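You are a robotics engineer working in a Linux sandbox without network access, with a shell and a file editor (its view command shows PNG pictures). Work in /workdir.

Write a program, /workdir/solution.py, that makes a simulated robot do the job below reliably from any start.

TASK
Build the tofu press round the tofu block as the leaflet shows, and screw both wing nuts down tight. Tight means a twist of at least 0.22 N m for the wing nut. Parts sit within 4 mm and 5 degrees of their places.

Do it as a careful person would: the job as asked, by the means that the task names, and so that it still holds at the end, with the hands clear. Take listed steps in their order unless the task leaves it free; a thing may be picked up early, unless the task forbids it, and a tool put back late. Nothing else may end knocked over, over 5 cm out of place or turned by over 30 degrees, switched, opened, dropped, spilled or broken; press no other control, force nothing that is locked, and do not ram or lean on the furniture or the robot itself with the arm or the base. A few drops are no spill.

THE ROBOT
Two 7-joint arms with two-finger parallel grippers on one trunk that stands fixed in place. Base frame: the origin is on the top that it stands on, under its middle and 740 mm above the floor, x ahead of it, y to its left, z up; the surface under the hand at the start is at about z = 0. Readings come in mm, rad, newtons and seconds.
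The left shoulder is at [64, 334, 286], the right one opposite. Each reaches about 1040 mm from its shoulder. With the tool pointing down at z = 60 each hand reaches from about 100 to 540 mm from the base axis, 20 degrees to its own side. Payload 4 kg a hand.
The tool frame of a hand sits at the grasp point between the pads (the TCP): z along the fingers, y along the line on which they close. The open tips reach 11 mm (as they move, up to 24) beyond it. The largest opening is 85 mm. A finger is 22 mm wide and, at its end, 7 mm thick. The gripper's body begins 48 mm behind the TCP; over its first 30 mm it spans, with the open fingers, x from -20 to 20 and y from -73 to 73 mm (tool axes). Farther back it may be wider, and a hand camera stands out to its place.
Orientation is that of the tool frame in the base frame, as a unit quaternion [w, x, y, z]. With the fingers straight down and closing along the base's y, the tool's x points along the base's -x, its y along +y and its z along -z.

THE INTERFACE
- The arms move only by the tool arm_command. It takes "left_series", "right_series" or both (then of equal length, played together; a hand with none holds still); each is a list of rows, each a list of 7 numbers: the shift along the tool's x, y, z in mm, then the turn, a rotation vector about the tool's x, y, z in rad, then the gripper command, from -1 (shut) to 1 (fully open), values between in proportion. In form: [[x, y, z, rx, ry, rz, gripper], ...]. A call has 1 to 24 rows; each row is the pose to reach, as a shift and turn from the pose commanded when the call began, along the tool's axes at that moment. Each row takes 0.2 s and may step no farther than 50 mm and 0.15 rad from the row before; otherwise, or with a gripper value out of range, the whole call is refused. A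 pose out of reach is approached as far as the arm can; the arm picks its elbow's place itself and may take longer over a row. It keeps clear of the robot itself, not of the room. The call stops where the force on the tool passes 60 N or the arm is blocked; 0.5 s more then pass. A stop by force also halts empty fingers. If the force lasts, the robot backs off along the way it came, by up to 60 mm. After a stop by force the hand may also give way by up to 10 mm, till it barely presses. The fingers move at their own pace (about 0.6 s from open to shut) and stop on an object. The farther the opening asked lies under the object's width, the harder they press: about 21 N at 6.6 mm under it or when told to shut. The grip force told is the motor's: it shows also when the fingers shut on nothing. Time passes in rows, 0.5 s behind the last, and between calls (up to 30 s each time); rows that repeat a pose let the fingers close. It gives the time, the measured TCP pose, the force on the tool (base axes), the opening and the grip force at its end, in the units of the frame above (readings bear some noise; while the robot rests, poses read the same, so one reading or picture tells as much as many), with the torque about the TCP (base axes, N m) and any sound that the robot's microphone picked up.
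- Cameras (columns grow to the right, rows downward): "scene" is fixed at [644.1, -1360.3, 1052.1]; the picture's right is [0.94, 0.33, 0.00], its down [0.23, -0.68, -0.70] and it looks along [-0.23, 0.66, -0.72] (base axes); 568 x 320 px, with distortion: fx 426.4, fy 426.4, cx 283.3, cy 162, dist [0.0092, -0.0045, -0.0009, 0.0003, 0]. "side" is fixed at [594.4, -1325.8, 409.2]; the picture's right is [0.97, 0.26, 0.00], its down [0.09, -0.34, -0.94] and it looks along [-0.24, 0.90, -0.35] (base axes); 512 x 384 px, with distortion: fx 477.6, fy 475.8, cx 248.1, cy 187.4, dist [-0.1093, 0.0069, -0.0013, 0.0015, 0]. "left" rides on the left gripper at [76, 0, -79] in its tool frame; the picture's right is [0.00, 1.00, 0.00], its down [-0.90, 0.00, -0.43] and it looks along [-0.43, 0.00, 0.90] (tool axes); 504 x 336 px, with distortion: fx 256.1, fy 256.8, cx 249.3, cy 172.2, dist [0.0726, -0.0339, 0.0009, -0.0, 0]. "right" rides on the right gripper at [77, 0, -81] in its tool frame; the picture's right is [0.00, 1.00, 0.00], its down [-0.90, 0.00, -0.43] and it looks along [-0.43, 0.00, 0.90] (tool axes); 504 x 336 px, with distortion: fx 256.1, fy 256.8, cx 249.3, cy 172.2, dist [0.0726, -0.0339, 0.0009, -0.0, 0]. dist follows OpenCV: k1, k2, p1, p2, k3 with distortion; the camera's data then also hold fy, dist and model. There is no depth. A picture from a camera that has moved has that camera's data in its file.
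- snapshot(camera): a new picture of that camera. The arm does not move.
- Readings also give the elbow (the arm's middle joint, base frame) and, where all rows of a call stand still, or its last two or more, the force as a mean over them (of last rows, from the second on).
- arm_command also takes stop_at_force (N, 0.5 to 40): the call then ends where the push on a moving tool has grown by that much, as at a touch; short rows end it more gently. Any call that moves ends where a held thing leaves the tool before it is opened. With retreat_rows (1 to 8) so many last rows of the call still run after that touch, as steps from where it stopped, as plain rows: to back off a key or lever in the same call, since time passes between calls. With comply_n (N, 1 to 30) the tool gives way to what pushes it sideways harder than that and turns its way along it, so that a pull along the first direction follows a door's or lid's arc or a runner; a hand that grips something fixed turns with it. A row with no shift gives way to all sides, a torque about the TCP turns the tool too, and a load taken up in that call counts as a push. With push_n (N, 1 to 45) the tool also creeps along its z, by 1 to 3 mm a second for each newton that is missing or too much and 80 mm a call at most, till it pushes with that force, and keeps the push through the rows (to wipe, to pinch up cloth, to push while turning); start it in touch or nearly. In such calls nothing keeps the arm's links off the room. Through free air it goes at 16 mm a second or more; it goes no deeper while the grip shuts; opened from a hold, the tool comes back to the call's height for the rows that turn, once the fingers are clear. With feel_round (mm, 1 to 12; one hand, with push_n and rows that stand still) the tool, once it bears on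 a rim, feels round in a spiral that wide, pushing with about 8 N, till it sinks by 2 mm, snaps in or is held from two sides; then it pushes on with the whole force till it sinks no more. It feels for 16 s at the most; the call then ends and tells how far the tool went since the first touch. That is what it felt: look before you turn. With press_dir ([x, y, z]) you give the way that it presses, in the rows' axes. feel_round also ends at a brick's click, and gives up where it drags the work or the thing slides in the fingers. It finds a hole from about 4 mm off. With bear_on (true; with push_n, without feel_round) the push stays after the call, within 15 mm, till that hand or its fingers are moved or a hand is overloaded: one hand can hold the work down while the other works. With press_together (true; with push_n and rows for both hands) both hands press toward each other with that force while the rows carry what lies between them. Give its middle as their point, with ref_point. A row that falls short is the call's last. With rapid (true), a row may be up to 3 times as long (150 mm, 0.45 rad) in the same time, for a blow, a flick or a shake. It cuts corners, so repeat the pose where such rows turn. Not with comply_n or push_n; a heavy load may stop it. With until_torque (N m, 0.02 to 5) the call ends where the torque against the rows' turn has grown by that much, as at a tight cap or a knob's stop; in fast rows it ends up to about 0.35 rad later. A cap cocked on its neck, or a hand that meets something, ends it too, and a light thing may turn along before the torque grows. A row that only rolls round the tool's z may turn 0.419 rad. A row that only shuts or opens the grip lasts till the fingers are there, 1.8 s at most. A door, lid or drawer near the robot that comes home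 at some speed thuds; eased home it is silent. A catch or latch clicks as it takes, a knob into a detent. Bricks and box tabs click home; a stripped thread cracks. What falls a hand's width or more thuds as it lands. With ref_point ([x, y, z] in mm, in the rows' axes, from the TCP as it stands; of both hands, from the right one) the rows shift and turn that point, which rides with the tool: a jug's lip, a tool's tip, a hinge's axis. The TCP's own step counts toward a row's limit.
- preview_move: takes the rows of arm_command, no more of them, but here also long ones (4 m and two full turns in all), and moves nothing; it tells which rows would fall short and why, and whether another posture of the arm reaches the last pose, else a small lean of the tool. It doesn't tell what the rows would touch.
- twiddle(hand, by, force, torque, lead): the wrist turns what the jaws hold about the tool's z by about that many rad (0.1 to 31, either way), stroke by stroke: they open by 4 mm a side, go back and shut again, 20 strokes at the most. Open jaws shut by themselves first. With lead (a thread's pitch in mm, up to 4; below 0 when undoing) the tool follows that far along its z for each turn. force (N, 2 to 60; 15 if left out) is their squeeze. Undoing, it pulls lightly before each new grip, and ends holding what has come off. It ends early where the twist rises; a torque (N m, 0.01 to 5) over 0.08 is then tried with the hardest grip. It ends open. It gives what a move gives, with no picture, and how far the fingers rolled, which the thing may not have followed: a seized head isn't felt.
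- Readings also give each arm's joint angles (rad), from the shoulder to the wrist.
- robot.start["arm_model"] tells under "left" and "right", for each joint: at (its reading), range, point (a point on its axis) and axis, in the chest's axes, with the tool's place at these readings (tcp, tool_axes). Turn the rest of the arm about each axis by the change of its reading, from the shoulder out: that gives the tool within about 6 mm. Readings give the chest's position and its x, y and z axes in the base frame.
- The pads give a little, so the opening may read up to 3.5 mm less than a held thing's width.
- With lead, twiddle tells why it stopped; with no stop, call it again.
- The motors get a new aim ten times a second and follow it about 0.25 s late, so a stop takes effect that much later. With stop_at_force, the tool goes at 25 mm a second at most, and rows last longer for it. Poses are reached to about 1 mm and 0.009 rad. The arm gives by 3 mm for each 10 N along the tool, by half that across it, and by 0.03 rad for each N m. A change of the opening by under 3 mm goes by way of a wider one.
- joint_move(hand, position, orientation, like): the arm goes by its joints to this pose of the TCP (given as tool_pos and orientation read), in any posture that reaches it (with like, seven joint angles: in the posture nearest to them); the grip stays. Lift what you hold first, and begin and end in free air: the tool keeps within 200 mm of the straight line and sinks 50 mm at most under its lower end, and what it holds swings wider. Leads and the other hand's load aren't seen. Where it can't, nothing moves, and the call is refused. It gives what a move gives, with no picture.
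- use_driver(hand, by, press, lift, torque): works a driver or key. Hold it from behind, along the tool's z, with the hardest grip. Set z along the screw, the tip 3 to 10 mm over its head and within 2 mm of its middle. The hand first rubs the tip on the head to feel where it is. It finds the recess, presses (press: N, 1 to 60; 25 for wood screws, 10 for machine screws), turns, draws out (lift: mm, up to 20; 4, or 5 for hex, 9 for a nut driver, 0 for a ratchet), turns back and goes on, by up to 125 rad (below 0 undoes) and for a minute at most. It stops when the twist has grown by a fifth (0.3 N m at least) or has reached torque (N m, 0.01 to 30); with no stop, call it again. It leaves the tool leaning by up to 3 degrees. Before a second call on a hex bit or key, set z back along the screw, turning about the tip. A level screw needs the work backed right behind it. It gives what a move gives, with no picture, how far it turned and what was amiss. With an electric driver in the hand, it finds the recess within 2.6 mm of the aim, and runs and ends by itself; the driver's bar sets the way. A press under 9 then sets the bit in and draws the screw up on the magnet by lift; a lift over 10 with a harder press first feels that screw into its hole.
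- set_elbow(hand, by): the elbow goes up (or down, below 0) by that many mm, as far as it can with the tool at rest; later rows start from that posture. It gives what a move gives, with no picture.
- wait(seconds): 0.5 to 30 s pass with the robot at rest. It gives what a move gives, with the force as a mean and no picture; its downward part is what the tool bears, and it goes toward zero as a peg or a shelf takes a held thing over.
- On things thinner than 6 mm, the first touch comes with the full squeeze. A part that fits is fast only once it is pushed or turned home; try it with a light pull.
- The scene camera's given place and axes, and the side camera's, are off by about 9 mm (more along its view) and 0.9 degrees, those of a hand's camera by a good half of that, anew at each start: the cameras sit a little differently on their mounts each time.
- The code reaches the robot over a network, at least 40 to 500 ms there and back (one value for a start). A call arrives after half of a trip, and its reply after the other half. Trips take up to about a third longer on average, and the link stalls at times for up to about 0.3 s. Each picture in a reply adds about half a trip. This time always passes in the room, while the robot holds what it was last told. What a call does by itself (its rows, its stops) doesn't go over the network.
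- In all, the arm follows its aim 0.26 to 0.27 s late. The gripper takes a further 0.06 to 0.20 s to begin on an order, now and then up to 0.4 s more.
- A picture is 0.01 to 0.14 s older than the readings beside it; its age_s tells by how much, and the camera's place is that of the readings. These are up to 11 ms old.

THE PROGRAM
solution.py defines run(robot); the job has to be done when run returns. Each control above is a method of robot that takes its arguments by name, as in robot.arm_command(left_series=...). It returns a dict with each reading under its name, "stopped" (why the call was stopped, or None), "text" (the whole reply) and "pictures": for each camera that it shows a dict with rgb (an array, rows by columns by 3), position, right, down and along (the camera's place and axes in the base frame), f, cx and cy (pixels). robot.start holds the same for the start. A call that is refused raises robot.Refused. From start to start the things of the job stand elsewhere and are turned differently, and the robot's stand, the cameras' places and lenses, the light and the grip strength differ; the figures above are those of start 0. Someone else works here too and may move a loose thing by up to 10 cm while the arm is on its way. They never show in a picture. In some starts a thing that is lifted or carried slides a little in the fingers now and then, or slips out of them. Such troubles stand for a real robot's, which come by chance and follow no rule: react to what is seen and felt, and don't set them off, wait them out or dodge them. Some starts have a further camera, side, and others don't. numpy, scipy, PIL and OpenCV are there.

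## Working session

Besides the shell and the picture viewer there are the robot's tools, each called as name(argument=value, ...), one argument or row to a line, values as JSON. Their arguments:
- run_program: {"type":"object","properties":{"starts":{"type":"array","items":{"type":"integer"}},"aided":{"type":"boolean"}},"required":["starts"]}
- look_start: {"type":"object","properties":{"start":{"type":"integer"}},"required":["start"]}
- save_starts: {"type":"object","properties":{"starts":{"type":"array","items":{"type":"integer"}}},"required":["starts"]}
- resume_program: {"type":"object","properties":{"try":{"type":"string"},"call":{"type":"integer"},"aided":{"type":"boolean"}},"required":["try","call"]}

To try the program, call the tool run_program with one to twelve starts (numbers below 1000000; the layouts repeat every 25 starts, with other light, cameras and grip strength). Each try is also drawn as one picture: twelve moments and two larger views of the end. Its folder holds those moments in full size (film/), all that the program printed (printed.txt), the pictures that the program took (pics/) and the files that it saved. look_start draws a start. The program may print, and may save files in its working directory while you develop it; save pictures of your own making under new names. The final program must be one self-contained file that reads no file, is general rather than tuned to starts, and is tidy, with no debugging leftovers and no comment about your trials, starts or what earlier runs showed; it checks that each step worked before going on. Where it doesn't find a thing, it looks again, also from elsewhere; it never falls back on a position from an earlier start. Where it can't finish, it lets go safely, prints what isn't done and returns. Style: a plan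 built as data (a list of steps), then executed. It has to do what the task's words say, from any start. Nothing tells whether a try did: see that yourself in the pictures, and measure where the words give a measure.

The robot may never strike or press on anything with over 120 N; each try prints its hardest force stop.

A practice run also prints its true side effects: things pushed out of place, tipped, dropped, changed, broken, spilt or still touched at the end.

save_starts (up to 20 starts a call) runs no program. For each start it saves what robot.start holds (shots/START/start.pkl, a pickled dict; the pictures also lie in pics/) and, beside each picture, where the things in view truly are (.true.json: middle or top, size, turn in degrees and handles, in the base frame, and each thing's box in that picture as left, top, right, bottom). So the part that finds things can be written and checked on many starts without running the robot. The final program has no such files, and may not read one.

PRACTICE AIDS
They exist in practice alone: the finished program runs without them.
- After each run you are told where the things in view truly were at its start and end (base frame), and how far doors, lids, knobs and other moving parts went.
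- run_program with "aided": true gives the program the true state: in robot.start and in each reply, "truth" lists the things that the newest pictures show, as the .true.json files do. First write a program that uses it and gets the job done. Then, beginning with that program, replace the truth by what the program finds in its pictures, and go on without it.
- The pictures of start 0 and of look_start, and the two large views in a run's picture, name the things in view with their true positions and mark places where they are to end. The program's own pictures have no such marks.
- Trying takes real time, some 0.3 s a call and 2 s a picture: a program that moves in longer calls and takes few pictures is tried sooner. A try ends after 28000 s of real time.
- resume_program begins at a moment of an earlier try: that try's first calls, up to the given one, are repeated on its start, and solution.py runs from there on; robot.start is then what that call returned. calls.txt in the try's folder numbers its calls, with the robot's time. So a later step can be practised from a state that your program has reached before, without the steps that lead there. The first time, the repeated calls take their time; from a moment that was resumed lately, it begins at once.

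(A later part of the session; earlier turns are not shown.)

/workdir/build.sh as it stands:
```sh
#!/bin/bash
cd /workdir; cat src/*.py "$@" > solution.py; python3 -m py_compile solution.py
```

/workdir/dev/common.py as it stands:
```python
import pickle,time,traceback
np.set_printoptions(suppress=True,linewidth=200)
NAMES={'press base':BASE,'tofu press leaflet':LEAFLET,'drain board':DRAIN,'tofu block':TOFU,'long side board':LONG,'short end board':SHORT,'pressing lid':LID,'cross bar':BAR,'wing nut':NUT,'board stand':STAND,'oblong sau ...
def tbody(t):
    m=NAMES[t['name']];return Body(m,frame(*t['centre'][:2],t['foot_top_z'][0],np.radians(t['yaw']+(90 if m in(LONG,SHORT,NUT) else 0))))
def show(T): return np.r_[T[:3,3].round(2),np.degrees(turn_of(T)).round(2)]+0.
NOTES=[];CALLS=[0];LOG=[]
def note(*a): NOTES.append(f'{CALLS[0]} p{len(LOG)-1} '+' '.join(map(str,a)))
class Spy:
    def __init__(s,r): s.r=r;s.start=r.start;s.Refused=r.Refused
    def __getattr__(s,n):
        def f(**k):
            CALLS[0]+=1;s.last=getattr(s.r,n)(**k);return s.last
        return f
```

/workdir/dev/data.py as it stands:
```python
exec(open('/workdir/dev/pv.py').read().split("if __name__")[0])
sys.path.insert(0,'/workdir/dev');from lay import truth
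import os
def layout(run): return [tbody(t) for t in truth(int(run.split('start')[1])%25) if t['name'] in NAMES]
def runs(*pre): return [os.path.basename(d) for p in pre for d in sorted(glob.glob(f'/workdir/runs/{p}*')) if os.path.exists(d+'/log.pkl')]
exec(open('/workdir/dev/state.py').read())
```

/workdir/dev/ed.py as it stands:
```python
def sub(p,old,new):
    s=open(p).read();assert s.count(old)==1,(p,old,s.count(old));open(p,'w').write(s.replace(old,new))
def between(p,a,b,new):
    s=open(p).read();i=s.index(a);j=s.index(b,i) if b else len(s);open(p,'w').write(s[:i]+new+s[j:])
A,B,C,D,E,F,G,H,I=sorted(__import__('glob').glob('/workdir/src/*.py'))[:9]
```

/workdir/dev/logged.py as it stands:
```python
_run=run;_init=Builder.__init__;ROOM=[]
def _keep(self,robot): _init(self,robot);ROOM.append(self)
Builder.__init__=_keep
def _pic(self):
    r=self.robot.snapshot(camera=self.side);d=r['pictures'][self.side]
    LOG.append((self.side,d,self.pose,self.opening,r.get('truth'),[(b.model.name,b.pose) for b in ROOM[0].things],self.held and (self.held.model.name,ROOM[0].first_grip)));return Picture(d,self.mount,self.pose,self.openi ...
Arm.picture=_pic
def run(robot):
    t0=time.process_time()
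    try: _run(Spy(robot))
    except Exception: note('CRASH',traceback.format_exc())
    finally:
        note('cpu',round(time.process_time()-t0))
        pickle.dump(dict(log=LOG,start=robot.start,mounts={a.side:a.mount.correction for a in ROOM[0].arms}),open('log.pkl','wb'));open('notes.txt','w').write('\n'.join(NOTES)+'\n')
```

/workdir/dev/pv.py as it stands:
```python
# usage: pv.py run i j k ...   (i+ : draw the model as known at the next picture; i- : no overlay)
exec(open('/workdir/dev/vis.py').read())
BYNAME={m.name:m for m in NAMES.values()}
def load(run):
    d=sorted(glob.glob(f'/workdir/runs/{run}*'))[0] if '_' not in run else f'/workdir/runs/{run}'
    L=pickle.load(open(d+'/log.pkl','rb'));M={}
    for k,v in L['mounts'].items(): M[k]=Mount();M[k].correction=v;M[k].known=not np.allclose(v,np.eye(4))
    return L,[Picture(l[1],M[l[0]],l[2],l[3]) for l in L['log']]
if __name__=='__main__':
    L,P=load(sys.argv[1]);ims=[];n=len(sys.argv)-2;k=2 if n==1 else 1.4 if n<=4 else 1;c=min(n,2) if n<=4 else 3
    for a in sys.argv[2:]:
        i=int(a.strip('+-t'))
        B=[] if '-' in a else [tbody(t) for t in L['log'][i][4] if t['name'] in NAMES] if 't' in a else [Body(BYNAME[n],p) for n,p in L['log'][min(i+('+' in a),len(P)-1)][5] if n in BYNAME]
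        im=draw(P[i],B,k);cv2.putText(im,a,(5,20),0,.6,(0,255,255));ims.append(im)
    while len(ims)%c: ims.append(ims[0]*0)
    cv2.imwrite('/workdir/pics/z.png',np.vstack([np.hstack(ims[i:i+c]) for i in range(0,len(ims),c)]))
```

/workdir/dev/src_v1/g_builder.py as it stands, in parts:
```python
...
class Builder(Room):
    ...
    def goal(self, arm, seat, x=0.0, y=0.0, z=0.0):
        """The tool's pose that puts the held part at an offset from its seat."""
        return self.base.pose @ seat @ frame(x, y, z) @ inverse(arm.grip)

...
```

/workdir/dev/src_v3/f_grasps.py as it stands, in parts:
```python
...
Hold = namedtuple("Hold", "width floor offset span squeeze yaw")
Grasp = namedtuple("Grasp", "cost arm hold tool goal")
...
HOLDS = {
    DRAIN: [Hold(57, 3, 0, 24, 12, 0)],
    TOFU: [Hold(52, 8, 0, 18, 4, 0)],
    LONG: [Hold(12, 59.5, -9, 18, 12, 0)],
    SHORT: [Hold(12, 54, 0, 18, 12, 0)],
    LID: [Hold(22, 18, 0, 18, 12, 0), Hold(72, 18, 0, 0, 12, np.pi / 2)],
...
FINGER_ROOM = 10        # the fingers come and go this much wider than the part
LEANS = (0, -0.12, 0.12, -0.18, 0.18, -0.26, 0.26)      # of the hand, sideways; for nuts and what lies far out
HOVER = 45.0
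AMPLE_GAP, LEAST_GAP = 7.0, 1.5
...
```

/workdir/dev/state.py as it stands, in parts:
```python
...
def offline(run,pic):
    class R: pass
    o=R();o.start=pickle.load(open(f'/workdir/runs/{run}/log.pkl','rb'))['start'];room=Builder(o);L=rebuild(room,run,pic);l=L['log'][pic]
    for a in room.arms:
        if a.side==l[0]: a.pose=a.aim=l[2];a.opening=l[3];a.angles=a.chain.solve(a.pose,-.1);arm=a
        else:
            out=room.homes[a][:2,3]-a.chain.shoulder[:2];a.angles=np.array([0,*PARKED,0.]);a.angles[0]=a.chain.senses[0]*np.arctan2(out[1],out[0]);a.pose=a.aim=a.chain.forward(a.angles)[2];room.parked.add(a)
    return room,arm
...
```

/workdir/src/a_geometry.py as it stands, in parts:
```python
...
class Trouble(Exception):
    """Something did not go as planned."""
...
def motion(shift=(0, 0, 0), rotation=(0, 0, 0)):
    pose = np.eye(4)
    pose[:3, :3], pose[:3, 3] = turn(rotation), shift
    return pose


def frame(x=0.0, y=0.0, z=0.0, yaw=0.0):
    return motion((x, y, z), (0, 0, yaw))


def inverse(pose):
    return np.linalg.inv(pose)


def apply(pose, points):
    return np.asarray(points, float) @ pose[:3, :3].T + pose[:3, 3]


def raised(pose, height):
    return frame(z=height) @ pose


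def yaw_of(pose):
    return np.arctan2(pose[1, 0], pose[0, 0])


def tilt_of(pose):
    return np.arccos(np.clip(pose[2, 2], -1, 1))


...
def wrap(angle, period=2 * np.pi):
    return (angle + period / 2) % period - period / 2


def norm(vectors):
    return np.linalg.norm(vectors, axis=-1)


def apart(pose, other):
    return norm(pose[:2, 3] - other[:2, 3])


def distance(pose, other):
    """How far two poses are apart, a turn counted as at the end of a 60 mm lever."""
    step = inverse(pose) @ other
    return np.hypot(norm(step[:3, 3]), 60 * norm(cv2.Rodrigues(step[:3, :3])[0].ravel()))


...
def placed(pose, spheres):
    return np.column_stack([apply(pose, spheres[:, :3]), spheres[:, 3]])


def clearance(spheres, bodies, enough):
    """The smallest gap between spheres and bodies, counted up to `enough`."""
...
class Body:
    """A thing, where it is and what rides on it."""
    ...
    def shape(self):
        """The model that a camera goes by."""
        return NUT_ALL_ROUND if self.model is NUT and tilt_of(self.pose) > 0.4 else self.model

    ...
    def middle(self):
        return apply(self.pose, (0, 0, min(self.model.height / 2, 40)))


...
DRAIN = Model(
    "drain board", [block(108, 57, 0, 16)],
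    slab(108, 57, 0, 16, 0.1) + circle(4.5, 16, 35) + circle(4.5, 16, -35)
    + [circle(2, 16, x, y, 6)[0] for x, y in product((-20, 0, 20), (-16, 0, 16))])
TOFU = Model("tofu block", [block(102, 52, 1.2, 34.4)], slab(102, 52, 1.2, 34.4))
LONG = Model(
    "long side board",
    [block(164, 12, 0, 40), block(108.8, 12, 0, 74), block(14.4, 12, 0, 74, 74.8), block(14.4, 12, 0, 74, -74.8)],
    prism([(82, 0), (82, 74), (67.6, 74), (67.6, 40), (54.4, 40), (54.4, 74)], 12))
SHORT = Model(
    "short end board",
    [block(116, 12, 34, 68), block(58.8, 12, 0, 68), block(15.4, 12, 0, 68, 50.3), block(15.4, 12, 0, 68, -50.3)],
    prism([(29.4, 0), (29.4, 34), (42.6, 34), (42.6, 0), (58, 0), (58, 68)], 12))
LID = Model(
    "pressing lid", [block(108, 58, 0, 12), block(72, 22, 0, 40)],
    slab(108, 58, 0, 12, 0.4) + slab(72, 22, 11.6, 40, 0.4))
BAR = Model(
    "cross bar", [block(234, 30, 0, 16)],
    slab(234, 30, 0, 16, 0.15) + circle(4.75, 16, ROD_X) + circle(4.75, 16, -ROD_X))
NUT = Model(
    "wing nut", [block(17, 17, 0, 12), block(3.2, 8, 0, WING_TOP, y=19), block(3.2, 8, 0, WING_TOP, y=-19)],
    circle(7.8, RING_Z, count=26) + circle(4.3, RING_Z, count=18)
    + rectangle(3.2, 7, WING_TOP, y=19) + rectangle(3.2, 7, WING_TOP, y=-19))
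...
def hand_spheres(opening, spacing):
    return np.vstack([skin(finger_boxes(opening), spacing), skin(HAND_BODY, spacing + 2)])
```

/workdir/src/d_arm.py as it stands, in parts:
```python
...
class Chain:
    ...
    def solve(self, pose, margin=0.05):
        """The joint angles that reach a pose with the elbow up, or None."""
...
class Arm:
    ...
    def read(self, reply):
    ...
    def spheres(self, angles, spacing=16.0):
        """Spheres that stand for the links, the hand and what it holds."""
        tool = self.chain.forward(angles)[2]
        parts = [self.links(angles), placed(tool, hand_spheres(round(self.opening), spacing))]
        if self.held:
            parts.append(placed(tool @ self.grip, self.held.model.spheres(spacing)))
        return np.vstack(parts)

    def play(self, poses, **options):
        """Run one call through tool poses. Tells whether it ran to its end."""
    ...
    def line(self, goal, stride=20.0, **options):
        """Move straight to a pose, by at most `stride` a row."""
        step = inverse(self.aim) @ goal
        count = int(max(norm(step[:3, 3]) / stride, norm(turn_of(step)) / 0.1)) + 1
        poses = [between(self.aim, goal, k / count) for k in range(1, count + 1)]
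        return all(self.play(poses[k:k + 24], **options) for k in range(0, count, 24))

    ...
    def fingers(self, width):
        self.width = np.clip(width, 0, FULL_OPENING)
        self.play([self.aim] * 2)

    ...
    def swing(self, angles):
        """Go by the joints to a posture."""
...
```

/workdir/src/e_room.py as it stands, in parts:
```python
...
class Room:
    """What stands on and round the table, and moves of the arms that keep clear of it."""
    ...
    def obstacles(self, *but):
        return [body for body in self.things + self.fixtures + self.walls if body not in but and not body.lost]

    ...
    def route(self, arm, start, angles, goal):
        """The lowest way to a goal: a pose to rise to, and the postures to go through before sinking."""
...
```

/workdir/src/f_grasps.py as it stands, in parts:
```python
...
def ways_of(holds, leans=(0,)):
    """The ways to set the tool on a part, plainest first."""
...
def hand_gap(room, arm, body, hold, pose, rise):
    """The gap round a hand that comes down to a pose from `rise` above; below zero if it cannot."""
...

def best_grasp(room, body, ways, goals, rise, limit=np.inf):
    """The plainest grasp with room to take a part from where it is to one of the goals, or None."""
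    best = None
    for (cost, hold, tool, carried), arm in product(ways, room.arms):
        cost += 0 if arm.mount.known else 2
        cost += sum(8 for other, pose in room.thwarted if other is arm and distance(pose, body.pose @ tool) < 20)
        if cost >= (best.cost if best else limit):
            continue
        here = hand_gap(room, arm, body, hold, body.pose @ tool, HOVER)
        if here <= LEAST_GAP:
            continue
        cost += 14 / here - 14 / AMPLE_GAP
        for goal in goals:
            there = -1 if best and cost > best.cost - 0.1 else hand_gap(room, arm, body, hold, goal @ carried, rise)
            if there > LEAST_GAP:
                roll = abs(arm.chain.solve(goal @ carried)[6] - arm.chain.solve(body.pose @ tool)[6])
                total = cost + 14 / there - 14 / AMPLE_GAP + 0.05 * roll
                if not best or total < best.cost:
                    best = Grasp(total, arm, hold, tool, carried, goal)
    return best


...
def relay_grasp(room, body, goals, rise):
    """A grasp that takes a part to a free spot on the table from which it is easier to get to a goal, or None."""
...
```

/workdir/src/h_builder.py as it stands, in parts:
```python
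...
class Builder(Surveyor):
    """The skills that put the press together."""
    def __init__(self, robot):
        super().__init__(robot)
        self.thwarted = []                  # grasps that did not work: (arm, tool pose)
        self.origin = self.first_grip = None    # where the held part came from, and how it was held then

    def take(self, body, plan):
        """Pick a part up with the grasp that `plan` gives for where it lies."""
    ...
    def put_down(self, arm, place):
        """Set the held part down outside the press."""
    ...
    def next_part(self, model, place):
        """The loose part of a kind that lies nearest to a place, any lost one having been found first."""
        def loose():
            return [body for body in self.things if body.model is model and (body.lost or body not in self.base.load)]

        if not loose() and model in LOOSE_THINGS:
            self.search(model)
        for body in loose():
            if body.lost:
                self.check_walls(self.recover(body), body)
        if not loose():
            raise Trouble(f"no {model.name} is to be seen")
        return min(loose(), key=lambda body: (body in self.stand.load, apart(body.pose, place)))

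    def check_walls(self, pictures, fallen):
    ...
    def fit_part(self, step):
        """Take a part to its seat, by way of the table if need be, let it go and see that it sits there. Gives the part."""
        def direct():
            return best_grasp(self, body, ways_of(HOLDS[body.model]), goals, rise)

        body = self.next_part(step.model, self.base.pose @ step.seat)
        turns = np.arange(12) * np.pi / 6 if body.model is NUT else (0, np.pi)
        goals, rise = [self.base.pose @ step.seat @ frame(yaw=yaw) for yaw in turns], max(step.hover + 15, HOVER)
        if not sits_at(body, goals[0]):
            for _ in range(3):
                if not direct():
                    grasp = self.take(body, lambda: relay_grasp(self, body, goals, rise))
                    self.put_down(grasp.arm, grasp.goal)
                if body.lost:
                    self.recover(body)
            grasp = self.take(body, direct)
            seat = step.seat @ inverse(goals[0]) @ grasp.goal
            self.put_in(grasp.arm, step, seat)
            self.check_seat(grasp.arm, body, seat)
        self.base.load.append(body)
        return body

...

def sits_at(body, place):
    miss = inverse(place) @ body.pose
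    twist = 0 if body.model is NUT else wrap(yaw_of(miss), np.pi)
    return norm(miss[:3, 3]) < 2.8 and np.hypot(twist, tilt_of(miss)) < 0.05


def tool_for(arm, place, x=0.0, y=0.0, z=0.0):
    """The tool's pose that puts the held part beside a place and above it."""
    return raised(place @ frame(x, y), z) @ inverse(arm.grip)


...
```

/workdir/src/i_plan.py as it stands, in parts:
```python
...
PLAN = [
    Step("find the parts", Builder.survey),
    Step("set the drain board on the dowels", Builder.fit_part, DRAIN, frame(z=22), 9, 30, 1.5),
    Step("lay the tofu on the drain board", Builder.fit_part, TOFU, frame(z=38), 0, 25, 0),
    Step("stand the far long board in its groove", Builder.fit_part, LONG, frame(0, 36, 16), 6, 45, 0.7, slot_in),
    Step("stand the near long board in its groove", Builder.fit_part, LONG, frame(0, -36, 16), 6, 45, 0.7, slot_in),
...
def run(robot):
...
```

```bash
cd /workdir && export OMP_NUM_THREADS=1; python3 - <<'E'
exec(open('dev/ed.py').read())
sub(H,'''                if not direct():
                    grasp = self.take(body, lambda: relay_grasp(self, body, goals, rise))
                    self.put_down(grasp.arm, grasp.goal)
''','''                if direct():
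                    break
                grasp = self.take(body, lambda: relay_grasp(self, body, goals, rise))
                self.put_down(grasp.arm, grasp.goal)
''')
between(H,'def sits_at','def tool_for','''def sits_at(body, place):
    """Whether a part is in a place; a nut is so anywhere on the thread, however turned."""
    miss = inverse(place) @ body.pose
    if body.model is NUT:
        return norm(miss[:2, 3]) < 2.8 and abs(miss[2, 3]) < 10 and tilt_of(miss) < 0.05
    return norm(miss[:3, 3]) < 2.8 and np.hypot(wrap(yaw_of(miss), np.pi), tilt_of(miss)) < 0.05


''')
E
cat > dev/t8.py <<'E'
exec(open('/workdir/dev/data.py').read())
def one(run):
    f=f'/tmp/fallen_{run}.pkl';out=[]
    for pic,(name,pose) in sorted(pickle.load(open(f,'rb')).items()):
        m=NAMES[name]
        if tilt_of(pose)<.06 and pose[2,3]<8: continue
        room,arm=offline(run,pic);body=Body(m,pose);room.things.append(body);st=[s for s in PLAN if s.model is m][0];t0=time.time()
        if m in(DRAIN,TOFU,BAR) and tilt_of(pose)>np.pi/2: body.pose=pose@motion((0,0,m.height),(np.pi,0,0))
        goals=[room.base.pose@st.seat@frame(yaw=y) for y in(np.arange(12)*np.pi/6 if m is NUT else(0,np.pi))];rise=max(st.hover+15,HOVER)
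        o=f'{run[9:]} p{pic} {name[:5]} tilt {np.degrees(tilt_of(body.pose)):.0f}:';deg=lambda T:round(180-np.degrees(tilt_of(T)))
        for _ in range(4):
            g=best_grasp(room,body,ways_of(HOLDS[m]),goals,rise)
            if g: o+=f' direct {deg(body.pose@g.tool)}>{deg(g.goal@g.carried)} c{g.cost:.1f}';break
            g=relay_grasp(room,body,goals,rise)
            if not g: o+=' STUCK';break
            o+=f' relay w{g.hold.width} {deg(body.pose@g.tool)}>{deg(g.goal@g.carried)} rest{180-deg(g.goal)} c{g.cost:.1f};';body.pose=g.goal
            if m in SELF_RIGHTING and tilt_of(g.goal)<.9: body.pose=frame(*g.goal[:2,3],0,yaw_of(g.goal))
        out.append(o+f' {time.time()-t0:.0f}s')
    return '\n'.join(out)
from multiprocessing import Pool
for o in Pool(2).imap(one,runs(*sys.argv[1:])): print(o,flush=True)
E
python3 dev/t8.py 025
```

```text
1 p19 tofu  tilt 8: direct 5>7 c0.5 0s
1 p47 cross tilt 2: relay w30 17>0 rest0 c14.1; direct 0>0 c0.0 8s
1 p53 wing  tilt 4: direct 5>7 c0.6 0s
1 p59 wing  tilt 81: relay w46 22>59 rest0 c1.7; direct 15>15 c1.1 2s
13 p44 short tilt 7: direct 17>15 c4.2 1s
13 p56 cross tilt 1: direct 1>0 c5.4 1s
13 p62 wing  tilt 4: direct 4>0 c0.1 0s
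13 p68 wing  tilt 70: STUCK 2s
2 p13 drain tilt 18: relay w57 11>0 rest0 c4.8; direct 0>0 c5.2 33s
2 p19 tofu  tilt 0: direct 8>7 c1.3 0s
2 p25 long  tilt 8: direct 8>0 c0.0 0s
2 p31 long  tilt 9: direct 9>0 c0.0 0s
2 p37 short tilt 102: STUCK 39s
2 p43 short tilt 5: direct 41>37 c3.4 1s
2 p54 cross tilt 1: direct 1>0 c0.1 0s
2 p60 wing  tilt 126: relay w46 30>57 rest40 c5.7; direct 15>15 c1.4 2s
21 p13 drain tilt 5: direct 12>7 c2.6 1s
21 p19 tofu  tilt 17: direct 18>7 c1.6 0s
21 p25 long  tilt 3: direct 3>0 c0.0 0s
21 p31 long  tilt 23: direct 23>0 c0.1 0s
21 p37 short tilt 1: direct 37>37 c3.4 2s
21 p43 short tilt 1: direct 37>37 c3.4 3s
21 p57 wing  tilt 99: relay w46 22>55 rest23 c3.5; direct 0>0 c0.1 2s

24 p19 tofu  tilt 0: direct 8>7 c0.6 0s
24 p25 long  tilt 0: direct 0>0 c0.0 0s
24 p31 long  tilt 2: direct 2>0 c0.0 0s
24 p37 short tilt 90: STUCK 37s
24 p43 short tilt 85: relay w68 22>60 rest90 c4.7; relay w12 0>0 rest90 c0.0; relay w12 0>0 rest90 c0.0; relay w12 0>0 rest90 c0.0; 117s
24 p49 press tilt 27: direct 28>7 c2.5 0s
24 p55 cross tilt 1: direct 1>0 c0.8 0s
24 p61 wing  tilt 1: direct 1>0 c0.1 0s
24 p67 wing  tilt 1: direct 7>7 c8.5 0s
4 p44 short tilt 90: relay w68 30>60 rest90 c4.5; direct 53>37 c6.4 42s
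4 p50 press tilt 2: direct 2>0 c0.1 0s
4 p56 cross tilt 89: relay w16 7>58 rest90 c3.6; direct 53>37 c4.2 6s
8 p27 long  tilt 35: direct 52>37 c11.9 1s
8 p51 press tilt 140: STUCK 2s
8 p57 cross tilt 0: direct 0>0 c0.1 0s
```

```bash
cd /workdir && export OMP_NUM_THREADS=1; python3 - <<'E'
exec(open('dev/ed.py').read())
between(F,'def best_grasp','','''def best_grasp(room, body, ways, goals, rise, enough=None):
    """The plainest grasp with room to take a part to one of the goals, or the first that is plain `enough`; else None."""
    def strain(pose, height):
        gap = hand_gap(room, arm, body, hold, pose, height)
        return 14 / gap - 14 / AMPLE_GAP + 8 * max(0, 2.48 - tilt_of(pose)) if gap > LEAST_GAP else np.inf

    best, limit = None, enough or np.inf
    for (cost, hold, tool, carried), arm in product(ways, room.arms):
        cost += 0 if arm.mount.known else 2
        cost += sum(8 for other, pose in room.thwarted if other is arm and distance(pose, body.pose @ tool) < 20)
        cost += strain(body.pose @ tool, HOVER) if cost < limit else 0
        for goal in goals:
            if cost < limit - 0.1 and (total := cost + strain(goal @ carried, rise)) < limit:
                total += 0.05 * abs(arm.chain.solve(goal @ carried)[6] - arm.chain.solve(body.pose @ tool)[6])
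                if total < limit:
                    best, limit = Grasp(total, arm, hold, tool, carried, goal), 0 if enough else total
    return best


def righting_ways(body):
    """The ways to pinch a part that has keeled over, along the level axis about which it has to be turned."""
    size, heights = body.model.bounds[3:] - body.model.bounds[:3], apply(body.pose, body.shape.edges[:, :3])[:, 2]
    axis = 1 if abs(body.pose[2, 1]) < 0.6 else 2
    axis, width, z = SELF_RIGHTING.get(body.model, (axis, round(size[axis]), size[2] / 2))
    floor = max(heights.min(), heights.max() - 30, 0) + (0 if body.model is NUT else 1.5)
    tips = frame(*apply(body.pose, (0, 0, z))[:2], floor, np.arctan2(-body.pose[0, axis], body.pose[1, axis]))
    hold = Hold(width, 3 if body.model is TOFU else 20, inverse(body.pose) @ tips, 6 * (size[0] // 20))
    hand = hand_spheres(width + FINGER_ROOM, 6.0)
    return [way for way in ways_of([hold]) if clearance(placed(body.pose @ way.tool, hand), [body], 2) >= 2]


def relay_grasp(room, body, goals, rise):
    """A grasp that takes a part to a free spot on the table from which it is easier to get to a goal, or None."""
    def stops(axis=0, angle=0.0):
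        rests = [motion(rotation=way * np.eye(3)[axis]) for way in {angle, -angle}]
        rests = [raised(rest, -apply(rest, body.model.spheres(16.0)[:, :3])[:, 2].min() if angle else 0) for rest in rests]
        return [frame(*spot, yaw_of(body.pose) + k * np.pi / 4) @ rest for spot, k, rest in product(spots, range(8), rests)]

    def leading_to(targets, poses, height, enough):
        start, chosen = body.pose, []
        for pose in poses:
            body.pose = pose
            if len(chosen) < 24 and best_grasp(room, body, plain, targets, height, enough):
                chosen.append(pose)
        body.pose = start
        return chosen

    def choices():
        handy = leading_to(goals, stops(), rise, 3.5) or leading_to(goals, stops(), rise, 12)
        yield ways_of(HOLDS[body.model], LEANS), handy
        if tilt_of(body.pose) > 0.5 and body.model in SELF_RIGHTING:
            for angle in (0.2, 0.4, 0.55, 0.7, 1.15):
                yield righting_ways(body), stops(SELF_RIGHTING[body.model][0], angle)
        elif tilt_of(body.pose) > 0.5:
            yield righting_ways(body), handy + leading_to(handy, stops(1, np.pi / 2), HOVER, 9)
            yield righting_ways(body), stops(0, np.pi / 2)

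    plain, spots = ways_of(HOLDS[body.model]), []
    for spot in sorted(room.spots, key=lambda spot: norm(spot - goals[0][:3, 3]) + 0.5 * norm(spot - body.pose[:3, 3])):
        if len(spots) < 10 and all(norm(spot - other) > 70 for other in spots):
            if clearance(np.array([(*spot, norm(body.model.bounds[:2]))]), room.obstacles(body), 25) >= 25:
                spots.append(spot)
    return next(filter(None, (best_grasp(room, body, ways, poses, HOVER) for ways, poses in choices())), None)


''')
sub(H,'''        return min(loose(), key=lambda body: (body in self.stand.load, apart(body.pose, place)))
''','''        body = min(loose(), key=lambda body: (self.tries[body] // 2, body in self.stand.load, apart(body.pose, place)))
        self.tries[body] += 1
        return body
''')
sub(H,'''        self.origin = self.first_grip''','''        self.tries = Counter()              # how often each part has been chosen
        self.origin = self.first_grip''')
E
python3 dev/t8.py 025 | grep -E 'relay|STUCK'
cat > dev/inject.py <<'E'
# practice only: let go of some parts on the way (random), or lay them over on the table, then let the program recover
_travel=Room.travel;PICK={}
def _tr(self,arm,goal,way=None):
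    if not PICK:
        rng=PICK['rng']=np.random.default_rng(int(self.robot.start['pictures']['right']['rgb'].sum()))
        for m,how in CHOOSE(rng): PICK[m]=how
        note('NOTE inject',[(m.name,h) for m,h in PICK.items() if m!='rng'])
    if arm.held and arm.held.model in PICK:
        body=arm.held;how=PICK.pop(body.model);rng=PICK['rng']
        if how=='drop':
            top,post=self.route(arm,arm.pose,arm.angles,goal);u=rng.random();step=np.array([0,0,15.])
            if u<.2: arm.line(between(arm.aim,top,5*u))
            elif u>.8: _travel(self,arm,goal);step*=0
            else:
                arm.line(top);q0=arm.angles;self.swing(arm,q0+(u-.2)/.6*(post[0]-q0));step=(goal[:3,3]-self.origin[:3,3])*(1,1,0);step*=rng.uniform(3,15)/norm(step)
            arm.held=None;arm.width=min(85,arm.opening+8);arm.play([frame(*step*i)@arm.aim for i in(1,2,3)])
        else:
            rest=motion(rotation=(0,1.3,0) if body.model is NUT else (.5 if body.model in(LONG,SHORT) else 1.1,0,0))
            def places():
                for s in sorted(self.spots,key=lambda s:norm(s-body.pose[:3,3])):
                    if clearance(np.array([(*s,60 if body.model is NUT else 120)]),self.obstacles(body),5)>=5:
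                        for y,r in product(rng.permutation(8),(rest,inverse(rest))): yield tool_for(arm,frame(*s,y*.8)@raised(r,3-apply(r,body.model.corners)[:,2].min()))
            g=next((g for g,_ in zip(places(),range(600)) if hand_gap(self,arm,body,HOLDS[body.model][0],g,HOVER)>6 and self.route(arm,arm.pose,arm.angles,g)),None)
            if g is None: note('NOTE no place to lay');return _travel(self,arm,goal,way)
            _travel(self,arm,g);arm.held=None;arm.fingers(60);arm.line(arm.aim@frame(z=-60),8)
        body.lost=True;raise Trouble(f'INJECTED {how} {body.model.name} {body.pose[:3,3].round()}')
    _travel(self,arm,goal,way)
Room.travel=_tr
_rec=Builder.recover
def _re(self,body):
    r=_rec(self,body);T=[t for l in LOG[-3:] for t in l[4] or [] if t['name']==body.model.name]
    if T: t=min(T,key=lambda t:norm(body.middle()-t['centre']));note('NOTE truth off',round(norm(body.middle()-t['centre']),1),'tilt',t['tilt'],'z',t['foot_top_z'])
    return r
Builder.recover=_re
def CHOOSE(rng):
    M=[DRAIN,TOFU,LONG,SHORT,LID,BAR]
    return [(M[rng.integers(6)],'drop'),(NUT,'drop'),(M[rng.integers(2,4)],'lay' if rng.random()<.5 else 'drop')]
E
./build.sh dev/common.py dev/logged.py dev/inject.py
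```

```text
1 p47 cross tilt 2: relay w30 17>0 rest0 c14.1; direct 0>0 c0.0 5s
1 p59 wing  tilt 81: relay w46 30>41 rest11 c2.7; direct 0>0 c0.0 1s
13 p68 wing  tilt 70: STUCK 1s
2 p13 drain tilt 18: relay w57 11>0 rest0 c4.9; direct 7>7 c1.9 9s
2 p37 short tilt 102: STUCK 35s
2 p60 wing  tilt 126: relay w46 30>57 rest40 c8.3; direct 0>0 c0.1 1s
21 p57 wing  tilt 99: relay w46 22>55 rest23 c5.8; direct 15>15 c1.1 1s
24 p37 short tilt 90: STUCK 21s
24 p43 short tilt 85: relay w68 37>45 rest90 c6.9; direct 60>30 c7.6 14s
4 p44 short tilt 90: relay w68 37>53 rest90 c7.5; direct 53>37 c8.5 80s
4 p56 cross tilt 89: relay w16 7>58 rest90 c6.4; direct 53>37 c7.2 6s
8 p51 press tilt 140: STUCK 1s
```

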